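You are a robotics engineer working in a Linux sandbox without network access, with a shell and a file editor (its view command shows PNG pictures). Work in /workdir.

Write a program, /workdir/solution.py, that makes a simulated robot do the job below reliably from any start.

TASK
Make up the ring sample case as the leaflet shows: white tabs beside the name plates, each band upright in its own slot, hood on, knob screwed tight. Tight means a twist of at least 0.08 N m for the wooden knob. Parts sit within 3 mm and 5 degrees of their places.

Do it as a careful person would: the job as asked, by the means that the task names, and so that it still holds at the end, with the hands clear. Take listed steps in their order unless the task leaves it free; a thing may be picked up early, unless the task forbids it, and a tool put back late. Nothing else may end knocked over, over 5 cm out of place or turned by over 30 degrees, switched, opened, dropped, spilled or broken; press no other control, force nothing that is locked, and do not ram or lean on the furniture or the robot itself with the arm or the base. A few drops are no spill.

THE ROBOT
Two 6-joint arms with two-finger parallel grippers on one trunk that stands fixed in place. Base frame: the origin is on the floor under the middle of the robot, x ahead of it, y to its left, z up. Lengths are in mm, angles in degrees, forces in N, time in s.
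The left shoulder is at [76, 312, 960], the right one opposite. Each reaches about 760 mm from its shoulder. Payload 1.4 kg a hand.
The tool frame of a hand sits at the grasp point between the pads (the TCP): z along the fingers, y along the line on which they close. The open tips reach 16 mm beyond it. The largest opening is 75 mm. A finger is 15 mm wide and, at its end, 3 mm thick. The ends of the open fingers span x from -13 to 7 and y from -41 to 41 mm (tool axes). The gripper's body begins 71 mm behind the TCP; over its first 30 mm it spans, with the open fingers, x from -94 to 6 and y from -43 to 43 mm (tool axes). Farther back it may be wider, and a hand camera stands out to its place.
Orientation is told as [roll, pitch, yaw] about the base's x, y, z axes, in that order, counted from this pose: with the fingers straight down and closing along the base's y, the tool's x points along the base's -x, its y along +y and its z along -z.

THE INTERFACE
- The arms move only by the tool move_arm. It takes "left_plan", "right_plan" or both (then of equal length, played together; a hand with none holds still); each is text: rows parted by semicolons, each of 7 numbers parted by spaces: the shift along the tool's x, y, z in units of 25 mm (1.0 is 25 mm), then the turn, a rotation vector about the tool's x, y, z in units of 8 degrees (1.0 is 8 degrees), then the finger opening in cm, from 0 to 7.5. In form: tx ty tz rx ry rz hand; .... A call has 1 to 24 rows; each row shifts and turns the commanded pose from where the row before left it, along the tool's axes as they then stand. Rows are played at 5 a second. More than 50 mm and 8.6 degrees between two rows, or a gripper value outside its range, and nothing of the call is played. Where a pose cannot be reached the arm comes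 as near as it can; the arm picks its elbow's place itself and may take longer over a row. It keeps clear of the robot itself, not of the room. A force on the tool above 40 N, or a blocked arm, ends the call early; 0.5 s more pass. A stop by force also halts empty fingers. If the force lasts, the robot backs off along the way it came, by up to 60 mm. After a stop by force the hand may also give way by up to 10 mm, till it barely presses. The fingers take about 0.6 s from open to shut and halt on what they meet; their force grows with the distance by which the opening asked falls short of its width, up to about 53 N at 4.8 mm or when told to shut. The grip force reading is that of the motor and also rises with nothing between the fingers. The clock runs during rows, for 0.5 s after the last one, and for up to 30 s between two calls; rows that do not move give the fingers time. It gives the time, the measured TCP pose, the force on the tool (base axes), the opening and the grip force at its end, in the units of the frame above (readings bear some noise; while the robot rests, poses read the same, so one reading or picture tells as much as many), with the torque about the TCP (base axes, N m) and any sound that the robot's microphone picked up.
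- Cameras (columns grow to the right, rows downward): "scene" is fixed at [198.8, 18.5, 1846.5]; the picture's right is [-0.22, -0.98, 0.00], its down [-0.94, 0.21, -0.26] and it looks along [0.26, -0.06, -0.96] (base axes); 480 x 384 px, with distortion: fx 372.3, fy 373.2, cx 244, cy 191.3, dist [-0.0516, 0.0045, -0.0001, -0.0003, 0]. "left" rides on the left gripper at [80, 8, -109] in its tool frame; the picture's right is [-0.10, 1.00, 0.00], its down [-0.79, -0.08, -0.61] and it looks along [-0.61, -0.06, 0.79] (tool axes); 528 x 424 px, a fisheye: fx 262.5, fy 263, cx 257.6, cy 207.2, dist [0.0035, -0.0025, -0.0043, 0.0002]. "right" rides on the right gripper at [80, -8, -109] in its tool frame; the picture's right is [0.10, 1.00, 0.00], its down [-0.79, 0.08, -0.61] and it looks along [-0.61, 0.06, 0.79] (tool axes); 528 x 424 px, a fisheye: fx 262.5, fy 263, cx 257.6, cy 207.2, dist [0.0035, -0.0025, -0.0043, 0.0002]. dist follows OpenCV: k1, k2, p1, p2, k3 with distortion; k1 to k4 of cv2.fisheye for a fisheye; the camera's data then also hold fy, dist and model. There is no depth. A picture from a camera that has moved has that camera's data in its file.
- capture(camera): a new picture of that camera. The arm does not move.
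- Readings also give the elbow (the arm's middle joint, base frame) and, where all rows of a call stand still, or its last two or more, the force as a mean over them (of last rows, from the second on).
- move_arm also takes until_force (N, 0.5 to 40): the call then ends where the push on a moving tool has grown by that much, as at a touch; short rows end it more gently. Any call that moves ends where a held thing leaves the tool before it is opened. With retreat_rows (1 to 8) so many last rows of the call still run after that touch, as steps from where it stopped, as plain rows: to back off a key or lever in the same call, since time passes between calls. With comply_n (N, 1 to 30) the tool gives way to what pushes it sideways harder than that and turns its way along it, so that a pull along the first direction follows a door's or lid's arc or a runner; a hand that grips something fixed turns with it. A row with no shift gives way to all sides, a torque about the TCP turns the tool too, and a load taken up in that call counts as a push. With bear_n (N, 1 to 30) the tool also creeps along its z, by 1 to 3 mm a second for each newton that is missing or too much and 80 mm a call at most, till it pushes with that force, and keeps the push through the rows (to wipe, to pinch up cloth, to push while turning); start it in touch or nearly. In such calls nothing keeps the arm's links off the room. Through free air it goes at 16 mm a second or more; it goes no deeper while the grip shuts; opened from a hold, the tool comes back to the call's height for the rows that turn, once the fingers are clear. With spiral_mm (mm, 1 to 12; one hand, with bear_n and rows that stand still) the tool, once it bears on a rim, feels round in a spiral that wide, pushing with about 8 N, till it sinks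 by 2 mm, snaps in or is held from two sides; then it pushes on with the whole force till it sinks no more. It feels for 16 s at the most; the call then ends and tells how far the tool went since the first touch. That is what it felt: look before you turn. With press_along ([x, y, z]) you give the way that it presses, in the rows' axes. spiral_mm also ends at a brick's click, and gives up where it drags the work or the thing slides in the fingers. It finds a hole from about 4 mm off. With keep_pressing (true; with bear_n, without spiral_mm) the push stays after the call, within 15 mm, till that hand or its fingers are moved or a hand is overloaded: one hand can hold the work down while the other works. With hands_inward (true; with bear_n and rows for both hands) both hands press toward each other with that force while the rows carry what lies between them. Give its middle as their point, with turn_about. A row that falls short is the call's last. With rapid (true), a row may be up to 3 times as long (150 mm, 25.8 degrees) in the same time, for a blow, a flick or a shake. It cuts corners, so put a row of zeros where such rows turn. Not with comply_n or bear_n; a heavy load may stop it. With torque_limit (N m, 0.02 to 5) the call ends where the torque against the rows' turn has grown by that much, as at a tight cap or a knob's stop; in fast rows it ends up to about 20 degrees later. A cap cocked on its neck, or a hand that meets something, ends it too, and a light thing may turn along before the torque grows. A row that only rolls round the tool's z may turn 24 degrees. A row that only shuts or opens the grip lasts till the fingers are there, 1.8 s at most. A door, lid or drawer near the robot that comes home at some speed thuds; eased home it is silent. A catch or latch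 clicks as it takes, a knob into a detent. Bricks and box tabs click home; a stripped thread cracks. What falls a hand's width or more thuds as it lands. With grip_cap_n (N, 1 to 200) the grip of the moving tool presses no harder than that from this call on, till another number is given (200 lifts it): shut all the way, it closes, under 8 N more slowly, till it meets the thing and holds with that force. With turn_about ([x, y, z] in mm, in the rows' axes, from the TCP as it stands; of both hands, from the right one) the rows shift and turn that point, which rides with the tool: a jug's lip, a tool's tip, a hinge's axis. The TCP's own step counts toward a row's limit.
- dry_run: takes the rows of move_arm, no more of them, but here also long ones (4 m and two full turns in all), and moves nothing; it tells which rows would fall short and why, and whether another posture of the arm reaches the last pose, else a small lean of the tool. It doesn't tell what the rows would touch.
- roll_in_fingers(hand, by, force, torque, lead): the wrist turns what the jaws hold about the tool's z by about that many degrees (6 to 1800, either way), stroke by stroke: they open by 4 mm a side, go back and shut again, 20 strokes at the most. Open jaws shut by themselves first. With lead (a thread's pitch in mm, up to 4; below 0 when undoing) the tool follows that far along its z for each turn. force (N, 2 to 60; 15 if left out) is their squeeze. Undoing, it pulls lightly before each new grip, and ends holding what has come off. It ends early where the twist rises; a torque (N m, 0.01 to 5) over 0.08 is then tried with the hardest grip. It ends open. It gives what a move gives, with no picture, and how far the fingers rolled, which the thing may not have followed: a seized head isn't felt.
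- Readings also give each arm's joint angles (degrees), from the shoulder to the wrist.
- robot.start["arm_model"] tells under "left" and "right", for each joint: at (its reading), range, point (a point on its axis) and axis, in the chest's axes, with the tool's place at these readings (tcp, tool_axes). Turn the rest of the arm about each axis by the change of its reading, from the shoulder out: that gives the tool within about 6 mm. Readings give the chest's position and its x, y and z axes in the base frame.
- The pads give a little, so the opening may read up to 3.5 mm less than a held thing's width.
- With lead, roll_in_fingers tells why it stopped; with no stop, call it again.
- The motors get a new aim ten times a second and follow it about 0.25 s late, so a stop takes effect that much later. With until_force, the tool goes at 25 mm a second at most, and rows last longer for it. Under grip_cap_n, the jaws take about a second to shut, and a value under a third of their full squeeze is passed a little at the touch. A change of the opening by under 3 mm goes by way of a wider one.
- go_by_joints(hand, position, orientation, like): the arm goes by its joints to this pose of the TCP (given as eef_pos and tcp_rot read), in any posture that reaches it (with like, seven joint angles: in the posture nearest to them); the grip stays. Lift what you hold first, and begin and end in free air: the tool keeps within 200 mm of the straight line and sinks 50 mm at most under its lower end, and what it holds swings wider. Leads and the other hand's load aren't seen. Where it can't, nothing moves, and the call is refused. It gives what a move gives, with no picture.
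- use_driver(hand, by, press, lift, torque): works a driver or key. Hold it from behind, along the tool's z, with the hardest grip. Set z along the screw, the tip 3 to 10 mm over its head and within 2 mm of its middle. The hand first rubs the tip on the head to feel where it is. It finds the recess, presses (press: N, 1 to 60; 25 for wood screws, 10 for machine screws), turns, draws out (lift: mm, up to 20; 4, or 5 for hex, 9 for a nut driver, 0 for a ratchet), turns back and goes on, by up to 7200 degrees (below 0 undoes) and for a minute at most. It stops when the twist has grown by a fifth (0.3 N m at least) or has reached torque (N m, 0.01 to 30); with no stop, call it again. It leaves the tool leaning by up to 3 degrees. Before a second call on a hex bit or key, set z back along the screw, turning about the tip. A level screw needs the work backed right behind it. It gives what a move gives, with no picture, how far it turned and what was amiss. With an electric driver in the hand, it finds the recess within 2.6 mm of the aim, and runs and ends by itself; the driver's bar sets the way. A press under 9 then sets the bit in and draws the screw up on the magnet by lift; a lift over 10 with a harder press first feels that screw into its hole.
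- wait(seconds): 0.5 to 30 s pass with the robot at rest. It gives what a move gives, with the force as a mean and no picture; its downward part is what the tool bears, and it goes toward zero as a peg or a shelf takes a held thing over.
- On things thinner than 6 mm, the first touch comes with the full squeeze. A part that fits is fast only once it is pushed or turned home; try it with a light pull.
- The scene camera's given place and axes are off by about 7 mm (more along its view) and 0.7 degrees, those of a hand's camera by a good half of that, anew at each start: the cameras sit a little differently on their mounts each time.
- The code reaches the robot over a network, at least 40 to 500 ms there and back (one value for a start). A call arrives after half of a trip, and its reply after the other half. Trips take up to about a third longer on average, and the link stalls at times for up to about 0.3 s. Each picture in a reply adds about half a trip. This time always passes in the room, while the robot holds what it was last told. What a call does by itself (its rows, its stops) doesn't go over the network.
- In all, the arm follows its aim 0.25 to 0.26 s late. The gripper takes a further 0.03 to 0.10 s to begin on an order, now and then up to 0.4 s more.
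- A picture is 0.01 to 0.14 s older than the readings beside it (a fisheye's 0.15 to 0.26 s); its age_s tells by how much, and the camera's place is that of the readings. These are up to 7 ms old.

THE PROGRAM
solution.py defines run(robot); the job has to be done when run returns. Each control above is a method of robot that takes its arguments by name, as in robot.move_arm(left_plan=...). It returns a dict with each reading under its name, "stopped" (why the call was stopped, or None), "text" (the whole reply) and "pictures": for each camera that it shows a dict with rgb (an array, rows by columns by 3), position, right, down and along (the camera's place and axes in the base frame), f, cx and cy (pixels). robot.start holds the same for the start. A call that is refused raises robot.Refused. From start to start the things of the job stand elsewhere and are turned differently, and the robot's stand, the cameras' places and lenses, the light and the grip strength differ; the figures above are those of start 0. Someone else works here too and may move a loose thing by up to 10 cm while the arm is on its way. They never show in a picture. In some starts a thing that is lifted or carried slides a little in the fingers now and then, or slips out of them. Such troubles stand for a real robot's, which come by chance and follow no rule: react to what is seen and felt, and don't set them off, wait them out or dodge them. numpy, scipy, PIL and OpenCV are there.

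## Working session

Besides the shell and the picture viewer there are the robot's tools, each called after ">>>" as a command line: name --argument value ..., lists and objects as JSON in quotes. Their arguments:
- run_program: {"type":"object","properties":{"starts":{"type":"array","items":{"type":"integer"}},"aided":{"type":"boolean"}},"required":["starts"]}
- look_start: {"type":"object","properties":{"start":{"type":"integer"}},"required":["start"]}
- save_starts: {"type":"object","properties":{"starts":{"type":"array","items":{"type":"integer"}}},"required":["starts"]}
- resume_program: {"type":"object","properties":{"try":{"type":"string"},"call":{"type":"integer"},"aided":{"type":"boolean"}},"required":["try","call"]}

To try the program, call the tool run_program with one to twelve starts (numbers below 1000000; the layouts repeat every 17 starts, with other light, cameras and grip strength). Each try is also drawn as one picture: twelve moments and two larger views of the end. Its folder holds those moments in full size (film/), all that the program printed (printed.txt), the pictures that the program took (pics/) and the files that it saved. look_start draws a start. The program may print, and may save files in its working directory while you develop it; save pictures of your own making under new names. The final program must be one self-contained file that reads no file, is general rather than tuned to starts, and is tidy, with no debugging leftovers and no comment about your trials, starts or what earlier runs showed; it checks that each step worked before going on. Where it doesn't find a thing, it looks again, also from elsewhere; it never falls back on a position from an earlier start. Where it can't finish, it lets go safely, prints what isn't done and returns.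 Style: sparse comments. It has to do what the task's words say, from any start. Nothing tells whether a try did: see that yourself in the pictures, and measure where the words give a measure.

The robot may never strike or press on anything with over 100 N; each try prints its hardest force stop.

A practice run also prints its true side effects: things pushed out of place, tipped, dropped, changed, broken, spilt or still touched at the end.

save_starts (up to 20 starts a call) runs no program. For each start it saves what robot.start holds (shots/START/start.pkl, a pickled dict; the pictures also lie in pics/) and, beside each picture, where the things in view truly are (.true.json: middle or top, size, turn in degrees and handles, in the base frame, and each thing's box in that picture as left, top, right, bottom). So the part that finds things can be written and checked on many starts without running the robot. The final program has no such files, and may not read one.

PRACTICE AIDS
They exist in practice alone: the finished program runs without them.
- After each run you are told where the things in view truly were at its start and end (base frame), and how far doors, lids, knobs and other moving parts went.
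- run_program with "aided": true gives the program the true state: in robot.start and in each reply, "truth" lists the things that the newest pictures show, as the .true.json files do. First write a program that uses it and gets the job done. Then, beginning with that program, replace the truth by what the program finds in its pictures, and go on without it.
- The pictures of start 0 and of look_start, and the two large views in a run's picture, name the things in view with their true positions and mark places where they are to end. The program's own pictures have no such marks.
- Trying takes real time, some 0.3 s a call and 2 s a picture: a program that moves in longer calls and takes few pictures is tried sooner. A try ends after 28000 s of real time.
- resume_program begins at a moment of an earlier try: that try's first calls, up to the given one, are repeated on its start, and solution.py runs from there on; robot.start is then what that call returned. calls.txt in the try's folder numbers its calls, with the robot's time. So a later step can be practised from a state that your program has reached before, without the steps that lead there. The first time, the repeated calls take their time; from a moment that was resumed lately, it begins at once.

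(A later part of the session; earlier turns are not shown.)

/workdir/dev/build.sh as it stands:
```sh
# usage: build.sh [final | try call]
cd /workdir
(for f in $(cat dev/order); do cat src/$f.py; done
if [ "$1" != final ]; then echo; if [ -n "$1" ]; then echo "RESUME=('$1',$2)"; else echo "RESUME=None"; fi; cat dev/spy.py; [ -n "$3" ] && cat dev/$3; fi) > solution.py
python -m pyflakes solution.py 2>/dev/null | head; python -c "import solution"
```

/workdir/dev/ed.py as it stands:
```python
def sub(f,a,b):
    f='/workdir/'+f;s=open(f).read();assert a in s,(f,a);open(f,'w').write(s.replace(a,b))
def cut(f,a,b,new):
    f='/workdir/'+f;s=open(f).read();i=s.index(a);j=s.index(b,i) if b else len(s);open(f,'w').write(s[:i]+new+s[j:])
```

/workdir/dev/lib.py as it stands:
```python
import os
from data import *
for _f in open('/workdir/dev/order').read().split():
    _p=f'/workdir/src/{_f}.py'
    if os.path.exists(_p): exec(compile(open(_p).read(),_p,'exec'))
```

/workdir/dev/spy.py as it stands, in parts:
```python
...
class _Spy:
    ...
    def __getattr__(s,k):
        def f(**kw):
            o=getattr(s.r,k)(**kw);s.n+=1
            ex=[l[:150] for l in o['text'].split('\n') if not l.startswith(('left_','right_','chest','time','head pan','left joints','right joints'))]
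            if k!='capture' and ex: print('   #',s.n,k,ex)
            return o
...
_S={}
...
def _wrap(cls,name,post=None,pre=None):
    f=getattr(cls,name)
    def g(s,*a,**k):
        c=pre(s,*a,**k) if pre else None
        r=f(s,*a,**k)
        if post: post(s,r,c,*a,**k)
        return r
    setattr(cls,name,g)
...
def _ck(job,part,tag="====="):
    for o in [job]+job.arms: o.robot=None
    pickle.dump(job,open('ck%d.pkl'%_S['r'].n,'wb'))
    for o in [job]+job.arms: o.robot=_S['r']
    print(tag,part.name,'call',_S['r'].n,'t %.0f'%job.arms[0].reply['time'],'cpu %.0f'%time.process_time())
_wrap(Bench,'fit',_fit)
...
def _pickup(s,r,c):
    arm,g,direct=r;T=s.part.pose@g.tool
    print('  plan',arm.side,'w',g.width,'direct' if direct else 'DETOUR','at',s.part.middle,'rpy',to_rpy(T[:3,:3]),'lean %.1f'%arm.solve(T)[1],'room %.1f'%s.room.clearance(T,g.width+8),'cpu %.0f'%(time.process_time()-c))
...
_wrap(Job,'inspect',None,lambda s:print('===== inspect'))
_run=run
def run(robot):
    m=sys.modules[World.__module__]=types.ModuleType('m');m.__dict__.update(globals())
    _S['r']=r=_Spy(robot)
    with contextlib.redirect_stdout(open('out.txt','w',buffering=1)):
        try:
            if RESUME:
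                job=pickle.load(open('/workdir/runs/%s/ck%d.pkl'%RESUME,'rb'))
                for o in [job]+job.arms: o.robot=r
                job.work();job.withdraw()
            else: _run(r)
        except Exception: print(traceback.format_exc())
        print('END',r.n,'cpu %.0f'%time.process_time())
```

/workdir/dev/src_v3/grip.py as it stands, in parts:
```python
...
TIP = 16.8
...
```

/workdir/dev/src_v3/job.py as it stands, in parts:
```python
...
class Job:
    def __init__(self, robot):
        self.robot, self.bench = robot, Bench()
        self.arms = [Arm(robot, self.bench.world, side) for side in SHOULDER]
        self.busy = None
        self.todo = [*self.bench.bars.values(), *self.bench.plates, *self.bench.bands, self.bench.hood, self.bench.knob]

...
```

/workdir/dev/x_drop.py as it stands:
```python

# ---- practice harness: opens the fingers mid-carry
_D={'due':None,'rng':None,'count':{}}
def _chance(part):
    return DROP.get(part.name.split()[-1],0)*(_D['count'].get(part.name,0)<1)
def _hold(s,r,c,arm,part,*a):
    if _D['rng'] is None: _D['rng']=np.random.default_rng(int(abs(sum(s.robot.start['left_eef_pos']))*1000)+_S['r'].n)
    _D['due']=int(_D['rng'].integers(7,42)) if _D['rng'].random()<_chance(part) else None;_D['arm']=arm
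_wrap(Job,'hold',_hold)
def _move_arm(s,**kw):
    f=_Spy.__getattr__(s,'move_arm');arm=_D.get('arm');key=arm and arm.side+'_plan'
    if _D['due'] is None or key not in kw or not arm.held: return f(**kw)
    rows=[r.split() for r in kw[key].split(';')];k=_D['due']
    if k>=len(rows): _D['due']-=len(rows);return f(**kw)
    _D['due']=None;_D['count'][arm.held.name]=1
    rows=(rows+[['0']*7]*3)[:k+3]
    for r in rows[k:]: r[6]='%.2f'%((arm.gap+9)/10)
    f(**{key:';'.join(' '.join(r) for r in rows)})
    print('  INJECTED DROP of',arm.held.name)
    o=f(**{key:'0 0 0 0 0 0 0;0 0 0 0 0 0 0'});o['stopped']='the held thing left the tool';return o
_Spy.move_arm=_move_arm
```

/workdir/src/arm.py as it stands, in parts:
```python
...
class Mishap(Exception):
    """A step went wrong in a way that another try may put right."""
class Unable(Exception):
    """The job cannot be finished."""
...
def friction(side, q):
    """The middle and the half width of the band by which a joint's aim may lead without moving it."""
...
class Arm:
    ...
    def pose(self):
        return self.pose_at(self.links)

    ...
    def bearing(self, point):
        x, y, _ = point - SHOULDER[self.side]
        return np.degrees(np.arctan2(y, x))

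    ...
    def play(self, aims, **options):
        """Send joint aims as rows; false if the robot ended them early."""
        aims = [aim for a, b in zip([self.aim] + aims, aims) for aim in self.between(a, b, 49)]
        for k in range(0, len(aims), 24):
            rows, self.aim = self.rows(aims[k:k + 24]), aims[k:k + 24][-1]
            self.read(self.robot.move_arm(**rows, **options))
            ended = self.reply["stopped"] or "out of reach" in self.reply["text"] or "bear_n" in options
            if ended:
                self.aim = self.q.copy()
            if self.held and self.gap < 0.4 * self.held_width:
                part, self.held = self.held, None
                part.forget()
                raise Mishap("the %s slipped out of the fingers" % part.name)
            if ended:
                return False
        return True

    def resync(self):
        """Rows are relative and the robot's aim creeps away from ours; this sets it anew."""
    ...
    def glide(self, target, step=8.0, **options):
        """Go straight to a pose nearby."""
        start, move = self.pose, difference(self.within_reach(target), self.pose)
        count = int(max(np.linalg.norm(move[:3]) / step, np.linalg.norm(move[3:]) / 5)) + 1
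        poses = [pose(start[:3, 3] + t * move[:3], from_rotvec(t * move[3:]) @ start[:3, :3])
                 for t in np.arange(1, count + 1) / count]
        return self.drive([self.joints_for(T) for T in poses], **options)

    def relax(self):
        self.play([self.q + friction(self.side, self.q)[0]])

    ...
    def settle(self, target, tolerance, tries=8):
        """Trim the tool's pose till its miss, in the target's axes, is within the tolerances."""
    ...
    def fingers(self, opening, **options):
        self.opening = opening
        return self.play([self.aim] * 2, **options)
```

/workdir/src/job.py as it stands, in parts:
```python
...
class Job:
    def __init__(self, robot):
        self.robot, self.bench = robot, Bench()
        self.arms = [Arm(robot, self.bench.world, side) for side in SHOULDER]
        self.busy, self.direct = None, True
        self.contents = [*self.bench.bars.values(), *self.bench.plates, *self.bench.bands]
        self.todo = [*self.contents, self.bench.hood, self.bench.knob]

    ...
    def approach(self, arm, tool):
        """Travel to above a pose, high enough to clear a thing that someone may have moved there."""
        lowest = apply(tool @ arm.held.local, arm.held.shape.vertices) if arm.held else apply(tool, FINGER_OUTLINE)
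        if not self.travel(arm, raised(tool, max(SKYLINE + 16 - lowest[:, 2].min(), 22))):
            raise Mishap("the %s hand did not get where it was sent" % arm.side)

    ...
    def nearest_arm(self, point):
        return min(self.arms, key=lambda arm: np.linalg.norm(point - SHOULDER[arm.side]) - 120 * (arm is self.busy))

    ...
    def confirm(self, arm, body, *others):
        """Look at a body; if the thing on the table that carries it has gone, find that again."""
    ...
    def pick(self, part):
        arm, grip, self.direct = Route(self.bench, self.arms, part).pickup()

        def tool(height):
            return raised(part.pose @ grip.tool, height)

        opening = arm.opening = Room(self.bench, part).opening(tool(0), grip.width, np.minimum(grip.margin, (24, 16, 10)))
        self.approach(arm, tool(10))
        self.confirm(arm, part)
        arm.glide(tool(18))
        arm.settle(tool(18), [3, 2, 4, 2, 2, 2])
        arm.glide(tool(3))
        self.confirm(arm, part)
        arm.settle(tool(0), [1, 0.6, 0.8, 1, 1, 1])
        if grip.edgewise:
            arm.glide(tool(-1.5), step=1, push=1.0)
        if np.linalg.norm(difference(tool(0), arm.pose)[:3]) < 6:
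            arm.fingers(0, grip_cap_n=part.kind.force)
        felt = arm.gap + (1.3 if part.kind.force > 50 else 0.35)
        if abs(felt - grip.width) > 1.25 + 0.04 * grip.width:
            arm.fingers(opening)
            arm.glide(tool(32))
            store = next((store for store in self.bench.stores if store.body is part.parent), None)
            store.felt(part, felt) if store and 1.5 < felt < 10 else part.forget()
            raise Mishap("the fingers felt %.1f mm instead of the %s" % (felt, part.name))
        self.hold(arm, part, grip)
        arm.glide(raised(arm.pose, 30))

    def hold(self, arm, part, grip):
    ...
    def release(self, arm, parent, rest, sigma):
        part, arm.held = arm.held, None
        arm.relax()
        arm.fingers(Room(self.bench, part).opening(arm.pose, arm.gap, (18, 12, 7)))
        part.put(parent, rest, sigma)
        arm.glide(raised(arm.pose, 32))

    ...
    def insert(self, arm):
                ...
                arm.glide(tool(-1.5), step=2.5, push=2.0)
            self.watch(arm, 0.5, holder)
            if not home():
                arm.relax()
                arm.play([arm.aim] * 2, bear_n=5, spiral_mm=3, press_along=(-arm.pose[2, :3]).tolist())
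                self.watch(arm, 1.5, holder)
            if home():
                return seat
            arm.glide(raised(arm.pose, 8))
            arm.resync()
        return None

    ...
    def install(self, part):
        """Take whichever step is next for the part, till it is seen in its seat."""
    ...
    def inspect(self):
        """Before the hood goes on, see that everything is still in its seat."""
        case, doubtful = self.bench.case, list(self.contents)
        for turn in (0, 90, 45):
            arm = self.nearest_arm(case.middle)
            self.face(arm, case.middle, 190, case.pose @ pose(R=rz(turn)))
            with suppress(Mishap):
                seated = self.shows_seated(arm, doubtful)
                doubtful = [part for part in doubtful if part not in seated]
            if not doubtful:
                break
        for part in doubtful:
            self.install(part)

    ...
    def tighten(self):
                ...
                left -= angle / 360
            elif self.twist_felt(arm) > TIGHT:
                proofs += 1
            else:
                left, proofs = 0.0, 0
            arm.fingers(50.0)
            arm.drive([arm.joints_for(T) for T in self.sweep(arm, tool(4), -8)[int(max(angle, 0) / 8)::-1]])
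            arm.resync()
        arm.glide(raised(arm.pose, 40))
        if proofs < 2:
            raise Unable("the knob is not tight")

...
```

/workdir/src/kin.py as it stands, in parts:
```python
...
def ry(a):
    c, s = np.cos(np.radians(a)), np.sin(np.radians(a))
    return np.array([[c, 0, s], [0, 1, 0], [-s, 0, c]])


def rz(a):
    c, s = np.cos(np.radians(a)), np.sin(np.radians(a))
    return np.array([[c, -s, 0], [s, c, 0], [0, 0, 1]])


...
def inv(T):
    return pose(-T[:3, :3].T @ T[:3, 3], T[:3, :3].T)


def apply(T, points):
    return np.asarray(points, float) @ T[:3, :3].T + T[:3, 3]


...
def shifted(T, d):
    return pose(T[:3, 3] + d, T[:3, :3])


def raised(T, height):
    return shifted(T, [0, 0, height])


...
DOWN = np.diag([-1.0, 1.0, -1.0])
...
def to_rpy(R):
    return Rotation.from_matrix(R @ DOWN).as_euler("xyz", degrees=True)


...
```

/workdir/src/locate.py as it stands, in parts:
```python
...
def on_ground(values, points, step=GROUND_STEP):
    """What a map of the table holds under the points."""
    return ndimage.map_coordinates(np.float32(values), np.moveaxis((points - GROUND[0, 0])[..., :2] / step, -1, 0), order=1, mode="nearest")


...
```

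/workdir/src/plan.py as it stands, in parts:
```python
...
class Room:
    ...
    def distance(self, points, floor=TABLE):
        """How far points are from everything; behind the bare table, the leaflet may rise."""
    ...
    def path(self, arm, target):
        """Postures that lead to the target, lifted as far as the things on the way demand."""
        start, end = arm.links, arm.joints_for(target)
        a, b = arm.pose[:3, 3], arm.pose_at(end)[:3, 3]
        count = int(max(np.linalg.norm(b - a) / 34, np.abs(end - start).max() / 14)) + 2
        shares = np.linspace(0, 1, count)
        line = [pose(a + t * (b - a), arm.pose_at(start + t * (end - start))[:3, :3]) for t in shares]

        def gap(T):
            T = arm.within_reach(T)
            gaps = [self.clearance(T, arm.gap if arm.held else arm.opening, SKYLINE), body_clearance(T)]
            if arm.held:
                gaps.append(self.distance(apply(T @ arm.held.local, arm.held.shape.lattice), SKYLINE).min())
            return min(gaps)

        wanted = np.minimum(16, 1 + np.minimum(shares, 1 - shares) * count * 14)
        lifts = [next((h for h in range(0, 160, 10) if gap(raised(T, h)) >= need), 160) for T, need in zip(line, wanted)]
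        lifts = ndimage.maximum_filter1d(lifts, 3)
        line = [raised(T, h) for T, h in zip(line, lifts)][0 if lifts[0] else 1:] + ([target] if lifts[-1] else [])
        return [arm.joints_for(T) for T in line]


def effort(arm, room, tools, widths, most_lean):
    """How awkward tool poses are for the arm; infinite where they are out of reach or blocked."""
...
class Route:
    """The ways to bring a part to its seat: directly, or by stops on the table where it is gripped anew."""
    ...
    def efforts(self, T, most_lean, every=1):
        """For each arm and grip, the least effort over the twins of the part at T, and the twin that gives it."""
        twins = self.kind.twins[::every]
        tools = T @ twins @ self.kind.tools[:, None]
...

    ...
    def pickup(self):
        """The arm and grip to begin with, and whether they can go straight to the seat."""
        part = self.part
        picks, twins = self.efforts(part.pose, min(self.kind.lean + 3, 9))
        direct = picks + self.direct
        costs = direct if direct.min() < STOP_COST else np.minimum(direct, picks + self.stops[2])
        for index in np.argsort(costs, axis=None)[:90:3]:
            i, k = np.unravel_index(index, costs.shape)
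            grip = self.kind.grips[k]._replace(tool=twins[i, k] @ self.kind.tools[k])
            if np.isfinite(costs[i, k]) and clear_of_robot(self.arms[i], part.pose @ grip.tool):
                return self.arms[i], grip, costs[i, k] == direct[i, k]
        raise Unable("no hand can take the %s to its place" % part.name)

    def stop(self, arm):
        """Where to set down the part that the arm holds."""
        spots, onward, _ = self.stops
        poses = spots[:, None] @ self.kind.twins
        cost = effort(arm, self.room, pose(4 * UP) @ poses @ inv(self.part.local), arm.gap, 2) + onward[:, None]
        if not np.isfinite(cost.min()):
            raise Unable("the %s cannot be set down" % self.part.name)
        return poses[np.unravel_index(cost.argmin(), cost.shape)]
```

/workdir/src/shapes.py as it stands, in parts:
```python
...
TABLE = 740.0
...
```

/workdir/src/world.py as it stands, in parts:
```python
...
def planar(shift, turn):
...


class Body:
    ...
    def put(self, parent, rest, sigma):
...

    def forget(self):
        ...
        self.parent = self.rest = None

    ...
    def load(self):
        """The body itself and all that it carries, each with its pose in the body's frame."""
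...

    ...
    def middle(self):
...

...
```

```bash
cd /workdir; cat runs/026_start95/out.txt | head -44 | sed 's/, / /g'
```

```text
  plan right w 30 direct at [560.  -56.8 750. ] rpy [ -0.   10.  -85.6] lean 0.4 room 9.4 cpu 0
drive [53.7 -16.14 10.01 39.37 3.74 -2.38] [0.25 1.15 1.0 1.0 0.61 0.55]
read [44.68 0.03 99.81 75.07 0.56 0.41] aim-q-mid [0.65 0.27 -0.1 0.2 -0.24 -0.69] [219.8 476.9 983.9] [-1.1 -1.7 -1.2]
drive [63.87 71.31 -67.64 -4.92 7.35 -107.04] [0.25 0.76 0.89 0.54 0.6 0.55]
read [18.29 72.2 32.28 70.16 7.59 -106.89] aim-q-mid [0.31 -0.02 -0.57 0.38 0.14 -0.19] [557.9 -59.2 786.6] [5.3 0.7 -0.5]
read [18.28 72.09 32.48 70.07 7.59 -106.89] aim-q-mid [0.32 0.08 -0.78 0.48 0.14 -0.19] [557.8 -59.3 786.6] [-3.5 -2.7 -0.9]
 look 47 r corr [ 2.2 -1.1  4. ] base:0.63 gbar:0.65 hood:0.60
drive [0.5 2.39 0.03 -1.96 -0.81 -0.22] [0.25 1.78 0.9 0.59 0.67 0.55]
read [18.63 74.72 31.13 68.04 6.41 -107.12] aim-q-mid [0.24 0.45 1.11 -0.26 -0.07 -0.21] [565.7 -57.6 773.7] [1.7 -0.5 1.0]
nudge [0.0 0.58 0.0 0.93 0.47 0.16]
read [18.59 75.35 31.13 69.91 7.03 -106.81] aim-q-mid [0.28 0.49 1.11 -0.6 0.26 0.19] [555.7 -59.8 767.6] [-11.7 -3.0 0.6]
nudge [0.0 0.0 0.0 -0.91 0.09 0.0]
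read [18.62 75.98 30.31 69.93 7.18 -106.82] aim-q-mid [0.25 -0.13 1.92 -1.17 0.21 0.2] [556.3 -58.8 764.4] [3.9 0.9 -0.4]
nudge [0.0 -0.37 0.0 -0.43 -0.11 0.0]
read [18.62 75.81 31.49 69.58 6.9 -106.79] aim-q-mid [0.25 -0.75 0.75 -0.3 -0.29 0.17] [553.2 -60.2 760.3] [4.3 1.2 -0.7]
nudge [0.0 -0.77 0.0 -0.86 0.0 0.0]
read [18.6 74.11 33.32 67.71 6.9 -106.79] aim-q-mid [0.27 0.38 -1.08 0.78 -0.29 0.17] [559.2 -58.3 769.3] [4.1 0.9 -0.3]
   settle True 4 [-5.9 -0.4 -5.7 -0.2  1.3  0.1] -> [ 0.2  0.4 -1.4 -0.3  0.1 -0.1]
drive [0.12 1.38 0.84 -2.12 -0.28 -0.21] [0.25 1.79 0.9 0.58 0.67 0.55]
read [18.53 75.99 34.98 65.19 6.49 -106.99] aim-q-mid [0.16 0.05 -0.52 0.07 -0.14 -0.33] [555.7 -61.5 742.9] [1.7 1.3 -0.7]
 look 54 r corr [ 0.4  0.1 -0.2] base:0.56 gbar:0.73
nudge [0.0 -0.68 0.0 -0.36 0.63 0.16]
read [18.52 75.51 32.69 65.08 7.37 -106.6] aim-q-mid [0.18 -0.74 1.78 -0.59 0.21 0.09] [567.4 -55.5 759.3] [-5.0 -1.1 -0.3]
drive [0.0 0.0 1.84 0.0 0.0 0.07] [0.25 1.8 0.9 0.61 0.67 0.55]
read [18.38 75.61 34.2 65.38 7.37 -106.39] aim-q-mid [-0.05 -0.02 0.6 -0.25 -0.09 0.07] [558.8 -58.  750.9] [-8.1 -3.1 0.2]
nudge [0.0 0.0 0.0 0.0 -0.2 -0.26]
read [18.4 75.7 33.82 65.52 6.89 -106.79] aim-q-mid [-0.06 -0.12 0.98 -0.39 -0.16 -0.17] [560.1 -58.6 751.3] [-2.7 -0.7 0.0]
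nudge [0.0 0.0 0.35 -0.21 0.22 0.0]
read [18.44 75.53 33.81 65.3 7.13 -106.8] aim-q-mid [-0.11 0.05 0.63 -0.22 0.42 -0.16] [560.5 -55.7 753.1] [-9.2 -1.7 -0.8]
nudge [0.0 0.0 0.5 0.0 -0.62 -0.35]
read [18.41 75.89 35.31 65.12 6.3 -107.3] aim-q-mid [-0.08 -0.3 -0.73 -0.04 -0.23 -0.07] [554.2 -60.3 741.8] [-1.4 -0.2 0.8]
nudge [0.0 -0.83 0.0 -0.55 0.12 0.1]
read [18.38 74.62 34.62 64.01 6.58 -107.04] aim-q-mid [-0.05 -0.1 -0.03 0.3 0.29 0.18] [566.5 -56.1 757.6] [7.1 3.3 -1.3]
drive [0.0 0.0 1.54 0.0 0.13 0.11] [0.25 1.8 0.9 0.61 0.67 0.55]
read [18.55 74.76 36.16 64.06 6.71 -106.88] aim-q-mid [0.01 -0.07 0.31 -0.1 0.27 0.18] [558.2 -58.5 748.9] [4.6 0.8 -1.5]
nudge [0.0 0.0 0.0 -0.24 0.12 -0.2]
read [18.49 74.68 36.99 63.1 6.89 -107.21] aim-q-mid [0.07 0.02 -0.52 0.49 0.2 -0.22] [558.8 -57.7 746.3] [0.4 0.1 -0.3]
   settle False 8 [ 2.9  3.1  7.3  0.4 -1.1  0.1] -> [ 0.5 -0.4  3.7 -0.2  0.1  0. ]
read [18.52 74.68 36.99 63.1 6.9 -107.22] aim-q-mid [0.04 0.02 -0.53 0.48 0.2 -0.21] [558.8 -57.7 746.3] [-2.4 -1.3 -0.4]
Traceback (most recent call last):
  File "solution.py" line 2149 in run
    job.work();job.withdraw()
    ~~~~~~~~^^
  File "solution.py" line 2164 in _work
```

```bash
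cd /workdir/dev; cp -r ../src src_v4; python - <<'E'
from ed import *
sub('src/arm.py','''            if ended:
                self.aim = self.q.copy()
''','''            if ended:
                self.aim = self.q + friction(self.side, self.q)[0]
                self.resync()
''')
sub('src/arm.py','''    def relax(self):''','''    def rise(self, height):
        target = raised(self.pose, height)
        for _ in range(3):
            self.glide(target)
            if self.pose[2, 3] > target[2, 3] - 6:
                break
            self.resync()

    def relax(self):''')
sub('src/plan.py','wanted = np.minimum(16, 1 + np.minimum(shares, 1 - shares) * count * 14)','wanted = np.minimum(28, 1 + np.minimum(shares, 1 - shares) * count * 14)')
sub('src/plan.py','''                return self.arms[i], grip, costs[i, k] == direct[i, k]
        raise Unable("no hand can take the %s to its place" % part.name)
''','''                return self.arms[i], grip, costs[i, k] == direct[i, k]
        return None, None, False

    def slide(self, arm):
        """The tool's pose with its tips on top of the part, and the level shift to where a hand can take it."""
        part, room = self.part, self.room
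        points = apply(part.pose, part.shape.lattice)
        top = np.append(part.middle[:2], apply(part.pose, part.shape.vertices)[:, 2].max())
        tools = np.array([pose(top, rz(arm.bearing(top)) @ ry(-lean) @ rz(roll) @ DOWN) @ pose([2, 0, -TIP])
                          for lean in range(-20, 70, 5) for roll in (0, 90, -90)])
        cost = effort(arm, room, tools, -8, 1)
        shifts = [shift for shift in (rz(turn) @ [60, 0, 0] for turn in range(0, 360, 20)) if on_ground(room.bare, top + 1.5 * shift[None]) > 0.9
                  and min(room.distance(points + t * shift, floor=0).min() - 6 * t for t in (0.2, 0.5, 0.8, 1.1)) > -3]
        if not shifts or not np.isfinite(cost.min()):
            raise Unable("no hand can take the %s" % part.name)
        return tools[cost.argmin()], min(shifts, key=lambda shift: np.linalg.norm(top + shift - [360, 0, TABLE])
                                         + min((self.efforts(shifted(part.pose, shift), 4)[0] + self.kind.costs).min(), 300))
''')
sub('src/job.py','''        arm, grip, self.direct = Route(self.bench, self.arms, part).pickup()

''','''        arm, grip, self.direct = Route(self.bench, self.arms, part).pickup()
        if not grip:
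            return self.drag(part)

''')
cut('src/job.py','''        arm.settle(tool(0), [1, 0.6, 0.8, 1, 1, 1])''','''        felt = arm.gap''','''        if not arm.settle(tool(0), [1.6, 0.9, 1.7, 1.3, 1.5, 1.3]):
            arm.rise(32)
            raise Mishap("the hand did not come to rest at the %s" % part.name)
        if grip.edgewise:
            arm.glide(tool(-1.5), step=1, push=1.0)
        arm.fingers(0, grip_cap_n=part.kind.force)
''')
sub('src/job.py','''            arm.glide(tool(32))
''','''            arm.rise(32)
''')
sub('src/job.py','''        arm.glide(raised(arm.pose, 30))
''','''        arm.rise(32)

    def drag(self, part):
        """Slide a part that no hand can take as it lies, with the fingertips on its top."""
        arm = self.nearest_arm(part.middle)
        tool, shift = Route(self.bench, self.arms, part).slide(arm)
        touch, arm.opening = inv(part.pose) @ tool, 0.0
        self.approach(arm, tool)
        self.confirm(arm, part)
        arm.glide(raised(part.pose @ touch, 5))
        arm.settle(raised(part.pose @ touch, 4), [2, 2, 2, 3, 3, 3])
        arm.glide(raised(part.pose @ touch, -2), step=2, push=2.0)
        arm.glide(shifted(arm.pose, shift), step=4, push=2.0)
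        arm.relax()
        arm.rise(32)
        part.put(None, shifted(part.pose, shift), planar(0, 0))
        part.forget()
''')
sub('src/job.py','arm.glide(raised(arm.pose, 32))','arm.rise(34)')
sub('src/job.py','''            arm.glide(raised(arm.pose, 8))
            arm.resync()
''','''            arm.rise(12)
''')
sub('src/job.py','arm.glide(raised(arm.pose, 40))','arm.rise(40)')
sub('src/job.py','case, doubtful = self.bench.case, list(self.contents)','case, doubtful = self.bench.case, self.bench.plates + self.bench.bands')
sub('src/job.py','''        self.contents = [*self.bench.bars.values(), *self.bench.plates, *self.bench.bands]
        self.todo = [*self.contents, self.bench.hood, self.bench.knob]''','''        self.todo = [*self.bench.bars.values(), *self.bench.plates, *self.bench.bands, self.bench.hood, self.bench.knob]''')
sub('dev/spy.py','''            o=getattr(s.r,k)(**kw);s.n+=1
''','''            try: o=getattr(s.r,k)(**kw);s.n+=1
            except s.Refused as e: print('   # REFUSED',s.n,k,str(e)[:150]);raise
''')
sub('dev/spy.py','''_run=run''','''_M=[]
def _mv(kind): return lambda s,r,c,x,*a,**k:_M.append(dict(kind=kind,n=_S['r'].n,side=s.side,q0=c[0],l0=c[1],a0=c[2],st=c[3],x=np.array(x),q=s.q,l=s.links,a=s.aim,held=s.held and s.held.name,k=k,F=s.reply[s.side+'_contact_force'],M=s.reply[s.side+'_moment']))
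for _k in ('nudge','drive'): _wrap(Arm,_k,_mv(_k),lambda s,*a,**k:(s.q,s.links,s.aim,s.stiction.copy()))
_wrap(Arm,'resync',lambda s,r,c:np.abs(s.q-c).max()>1 and print('   resync moved',s.q-c),lambda s:s.q)
_wrap(Route,'slide',lambda s,r,c,arm:print('  slide',to_rpy(r[0][:3,:3]),r[1]))
_run=run''')
sub('dev/spy.py',"        print('END'","        pickle.dump(_M,open('moves.pkl','wb'))\n        print('END'")
sub('dev/spy.py',"    arm,g,direct=r;T=","    if not r[1]: return\n    arm,g,direct=r;T=")
sub('dev/spy.py',"job.arms[0].reply['time']","max(a.reply['time'] for a in job.arms)")
E
cat ed.py; grep -n "felt = arm.gap" -B8 ../src/job.py
cat > x_hi.py <<'E'

def _work(s):
    s.install(s.todo[0])
Job.work=_work
E
cd ..; sh dev/build.sh 022_start85 43 x_hi.py
```

```text
def sub(f,a,b):
    f='/workdir/'+f;s=open(f).read();assert a in s,(f,a);open(f,'w').write(s.replace(a,b))
def cut(f,a,b,new):
    f='/workdir/'+f;s=open(f).read();i=s.index(a);j=s.index(b,i) if b else len(s);open(f,'w').write(s[:i]+new+s[j:])
185-        arm.glide(tool(3))
186-        self.confirm(arm, part)
187-        if not arm.settle(tool(0), [1.6, 0.9, 1.7, 1.3, 1.5, 1.3]):
188-            arm.rise(32)
189-            raise Mishap("the hand did not come to rest at the %s" % part.name)
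190-        if grip.edgewise:
191-            arm.glide(tool(-1.5), step=1, push=1.0)
192-        arm.fingers(0, grip_cap_n=part.kind.force)
193:        felt = arm.gap + (1.3 if part.kind.force > 50 else 0.35)
```

>>> resume_program --try "022_start85" --call 43

```text
start 85: the program ran to its end; ended at 191 s after 82 calls; force stops 0; side effects: none; picture: runs/027_start85/film.png
truly, at the start (base frame, mm): wooden case base middle [467.0, 6.0, 750.0], turned -86.0 degrees; blue velvet bar middle [401.0, 269.0, 750.0], turned -102.0 degrees; rose gold name plate middle [579.0, -316.0, 760.0], turned -91.0 degrees; narrow rose gold band middle [508.0, 323.0, 756.0], turned -100.0 degrees; medium rose gold band middle [601.0, 366.0, 756.0], turned -100.0 degrees; wide rose gold band middle [539.0, 259.0, 756.0], turned -100.0 degrees; red velvet bar middle [342.0, 375.0, 750.0], turned -89.0 degrees; yellow gold name plate middle [581.0, -220.0, 760.0], turned -91.0 degrees; medium yellow gold band middle [550.0, 316.0, 756.0], turned -100.0 degrees; wide yellow gold band middle [518.0, 380.0, 756.0], turned -100.0 degrees; green velvet bar middle [750.0, 341.0, 750.0], turned 106.0 degrees; white gold name plate middle [580.0, -268.0, 760.0], turned -91.0 degrees; narrow white gold band middle [560.0, 373.0, 756.0], turned -100.0 degrees; medium white gold band middle [498.0, 266.0, 756.0], turned -100.0 degrees; wide white gold band middle [591.0, 309.0, 756.0], turned -100.0 degrees; clear hood middle [430.0, -240.0, 768.0], turned -104.0 degrees
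truly, at the end (base frame, mm): wooden case base middle [467.0, 6.0, 750.0], turned -86.0 degrees; blue velvet bar middle [401.0, 269.0, 750.0], turned -102.0 degrees; rose gold name plate middle [579.0, -316.0, 760.0], turned -91.0 degrees; narrow rose gold band middle [508.0, 323.0, 756.0], turned -100.0 degrees; medium rose gold band middle [601.0, 366.0, 756.0], turned -100.0 degrees; wide rose gold band middle [539.0, 259.0, 756.0], turned -100.0 degrees; red velvet bar middle [342.0, 375.0, 750.0], turned -89.0 degrees; yellow gold name plate middle [581.0, -220.0, 760.0], turned -91.0 degrees; medium yellow gold band middle [550.0, 316.0, 756.0], turned -100.0 degrees; wide yellow gold band middle [518.0, 380.0, 756.0], turned -100.0 degrees; green velvet bar middle [515.0, -9.0, 762.0], turned -86.0 degrees; white gold name plate middle [580.0, -268.0, 760.0], turned -91.0 degrees; narrow white gold band middle [560.0, 373.0, 756.0], turned -100.0 degrees; medium white gold band middle [498.0, 266.0, 756.0], turned -100.0 degrees; wide white gold band middle [591.0, 309.0, 756.0], turned -100.0 degrees; clear hood middle [430.0, -240.0, 768.0], turned -104.0 degrees
```

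```bash
cd /workdir; cat runs/027_start85/out.txt | cut -c1-170 | head -60
```

```text
===== green bar call 43 t 65 cpu 1
  plan left w 15.5 DETOUR at [771.6 319.7 750. ] rpy [ -0. -45.  13.] lean 6.8 room -0.0 cpu 3
   resync moved [-0.1 -0.2  1.7 -0.2 -0.1 -0. ]
 look 46 l corr [ 1.2 -1.8  5.2] gbar:0.65
 look 51 l corr [-0.6 -1.7 -1. ] gbar:0.51
   grip 14.6 26.2 q [ 5.8 83.9 30.5 15.7  8.3  8. ]
   resync moved [-0.  -0.5  1.  -0.5  0.   0. ]
  stop [464. 144. 740.] up [0. 0. 1.] rpy [  0.  -54.2 -81. ]
 look 60 l corr [1.6 1.8 0.6] gbar:0.44 held [ 0.1 -0.9 -2.8  0.4 -1.4 -0.1] gap 14.3
 look 62 l corr [0.4 0.6 0.8] bbar:0.48 gbar:0.60 held [ 0.1 -1.  -2.7  0.7 -1.6 -0.1] gap 14.3
 look 67 l corr [0.2 0.7 1.3] gbar:0.46 bbar:0.88
  plan left w 30 direct at [462.5 145.5 751.1] rpy [  0.  -30.2  10.4] lean -38.2 room 11.1 cpu 0
 look 70 l corr [ 1.5 -1.2  1.1] base:0.52 gbar:0.73 bbar:0.62
 look 73 l corr [-0.1  0.2 -0.4] base:0.35 gbar:0.66 bbar:0.54
   grip 29.7 26.3 q [-24.4  36.9 111.2  11.2  17.8  32.8]
 look 81 l corr [ 0.1  1.  -0. ] base:0.49 gbar:0.80 held [ 0.1 -0.1  0.4 -0.1  0.   0.2] gap 29.7
   settle True 8 [-0.8 -2.5  3.4 -0.4 -0.3 -0.2] -> [-0.2 -0.6 -0.8  0.1 -0.3  0. ]
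 look 91 l corr [0.5 0.8 1. ] base:0.45 gbar:0.76 held [ 0.  -0.1  0.4 -0.2  0.1  0.2] gap 29.7
     rel [-1.3  0.7 12.8 -0.4 -0.  -0. ]
   settle False 8 [-0.8 -1.3 -2.8  0.1 -0.4  0. ] -> [ 2.5 -1.   1.2 -0.1 -1.3  0.4]
 look 100 l corr [ 0.3 -0.1  0.4] base:0.39 gbar:0.80 held [-0.1 -0.1  0.4 -0.2  0.1  0.2] gap 29.7
     rel [-1.  -2.7  9.1 -1.3 -0.  -0.4]
   settle True 8 [ 2.1 -0.9  0.9  0.  -1.3  0.4] -> [ 0.2  0.1  1.2  0.1 -0.7  0.3]
 look 109 l corr [0.5 0.2 0.7] base:0.44 gbar:0.76 held [-0.  -0.1  0.4 -0.2  0.1  0.2] gap 29.7
     rel [ 0.1  0.1  9.5 -0.7 -0.1 -0.3]
   settle True 8 [-0.4  0.   0.5  0.1 -0.6  0.3] -> [ 0.4  0.5  0.9  0.1 -0.8  0.5]
     enc0 [ 0.6 -0.8  9.1 -0.8 -0.1 -0.5]
     enc1 [-0.9  0.2  2.3 -0.  -0.   0. ]
     enc1 [-0.  -0.2  2.4 -0.1 -0.  -0.1]
 look 120 l corr [ 0.5  0.6 -0.1] base:0.42 gbar:0.69 held [-0.1 -0.1  0.5 -0.3  0.1  0.2] gap 29.7
     rel [-0.8  0.5  2.3 -0.1  0.   0. ]
 look 124 l corr [-0.1  0.1  0.5] base:0.51 gbar:0.86
     rel [-0.5  0.3  0.1 -0.2 -0.1 -0.1]
END 125 cpu 10
```

```bash
cd /workdir/dev; cat > m1.py <<'E'
from rp import *
np.set_printoptions(precision=2,suppress=True,linewidth=200)
M=pickle.load(open('/workdir/runs/%s/moves.pkl'%sys.argv[1],'rb'))
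f=lambda v:' '.join('%5.2f'%x if abs(x)>.004 else '    .' for x in v)
for m in M:
    if int(sys.argv[2])<=m['n']<=int(sys.argv[3]):
        x=m['x'] if m['kind']=='nudge' else m['x'][-1]-m['l0']
        print(m['n'],m['kind'][0],f(x),'|',f(m['l']-m['l0']))
print(m['q'],friction('left',m['q'])[1]);print(m['st'])
E
python m1.py 027_start85 82 119
```

```text
82 d -0.34  1.13  4.72 -6.21 -0.94 -0.54 | -0.11  1.95  3.98 -5.78 -0.81 -0.59
83 n     . -0.31     .     . -0.73 -0.07 |     .  0.02 -0.07  0.04 -0.62 -0.11
84 n     . -0.29     .     . -0.13     . | -0.03 -0.89  1.90 -1.16  0.02  0.08
85 n     .     . -0.69  0.31 -0.06     . |     .  0.28 -0.52  0.28 -0.11 -0.01
86 n     .     . -0.73  0.45     .     . |  0.04 -0.13  0.14  0.09  0.01 -0.05
87 n     .     . -0.61  0.19     .     . | -0.05  0.05 -0.11  0.05     .  0.04
88 n     .     . -0.60  0.21  0.07     . |  0.02  0.31 -0.79  0.52  0.04 -0.06
89 n     .     . -0.45  0.18     .     . | -0.06  0.19 -0.29  0.41 -0.02  0.01
90 n     .     . -0.54     .  0.14     . |  0.03 -0.22 -0.31     .  0.20     .
92 n     .  0.32     . -0.18 -0.50 -0.21 | -0.05  0.58 -0.21 -0.11 -0.34 -0.19
93 n     .     .     . -0.14 -0.22     . |  0.01  0.50 -0.92  0.42 -0.30     .
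94 n     .     .     .     .     .  0.10 | -0.01 -0.10  0.08 -0.13 -0.01  0.12
95 n     .     .     .  0.21  0.11 -0.13 |     . -0.06  0.10  0.77  0.06 -0.14
96 n     .     .     . -0.62     .     . | -0.01 -0.24  0.45 -0.49 -0.03  0.01
97 n     .     .     . -0.46  0.12     . |     . -0.21  0.11 -0.81  0.11  0.01
98 n     .     .     .  0.46  0.24     . |  0.01  0.43 -0.57  0.60  0.33 -0.03
99 n     .     .     .  0.11 -0.33     . | -0.03 -0.17  0.26  0.65 -0.26  0.02
101 n     .     .     . -0.58     .     . | -0.02  0.21 -0.34 -0.14     .  0.01
102 n     .     .     . -0.25     .     . | -0.01 -0.23  0.43 -0.31 -0.01 -0.02
103 n     .     .     . -0.24  0.12  0.09 |     .     .  0.09 -0.28  0.04  0.08
104 n     .     .     . -0.11     .     . | -0.02     . -0.08 -0.11  0.01  0.03
105 n     .     .     .  0.12  0.16     . |  0.03  0.31 -0.55  0.82  0.09 -0.02
106 n     .     .     . -0.31 -0.10     . | -0.01 -0.12  0.22 -0.27 -0.10 -0.01
107 n     .     .     . -0.20     .     . | -0.03 -0.14  0.25 -0.29     .  0.01
108 n     .     .     .     .  0.18 -0.11 | -0.00 -0.05  0.18 -0.15  0.22  0.04
110 n     .     .     .     . -0.13     . |  0.02  0.16 -0.28  0.12 -0.03 -0.01
111 n     .     .     .  0.13 -0.18 -0.09 | -0.03  0.05 -0.15  0.61 -0.32 -0.32
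112 n     .     .     . -0.35  0.21  0.24 | -0.02 -0.19  0.37 -0.28  0.22  0.45
113 n     .     .     . -0.35     . -0.20 |  0.04 -0.21  0.18 -0.33     . -0.22
114 n     .     .     .     .  0.09     . | -0.04  0.21 -0.30  0.14  0.02 -0.02
115 n     .     .     .     .  0.11     . | -0.02     .  0.09 -0.04  0.09  0.10
116 n     .     .     .     .     . -0.23 |  0.02  0.16 -0.20  0.11     . -0.29
117 n     .     .     . -0.11 -0.09  0.24 | -0.03 -0.04  0.08 -0.09 -0.13  0.17
118 d -0.12 -1.04  3.06 -2.83  0.69  0.46 | -0.02 -0.95  3.49 -3.32  0.63  0.40
119 d -0.11  0.38  0.13 -0.54  0.06  0.06 | -0.09  0.20 -0.43  0.32 -0.04 -0.10
[45.38  0.31 99.42 75.09  0.28 -0.19] [0.25 0.76 0.89 0.54 0.6  0.55]
[[ 0.    0.    0.    0.    0.    0.  ]
 [ 0.   -0.33 -0.17 -0.6   0.18 -0.12]
 [ 0.   -0.34  0.76  0.6   0.39 -0.13]]
```

```bash
cd /workdir/dev; python - <<'E'
from ed import *
sub('dev/spy.py',"F=s.reply[s.side+'_contact_force'],","raw=[s.reply[s.side+x] for x in ('_joint angles','_eef_pos','_tcp_rot')],F=s.reply[s.side+'_contact_force'],")
E
(echo "DROP=dict(band=.25,plate=.45,hood=.4,knob=.5,bar=.25)"; cat x_drop.py) > x_d1.py; cd ..; sh dev/build.sh "" "" x_d1.py
```

```text
(no output)
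```

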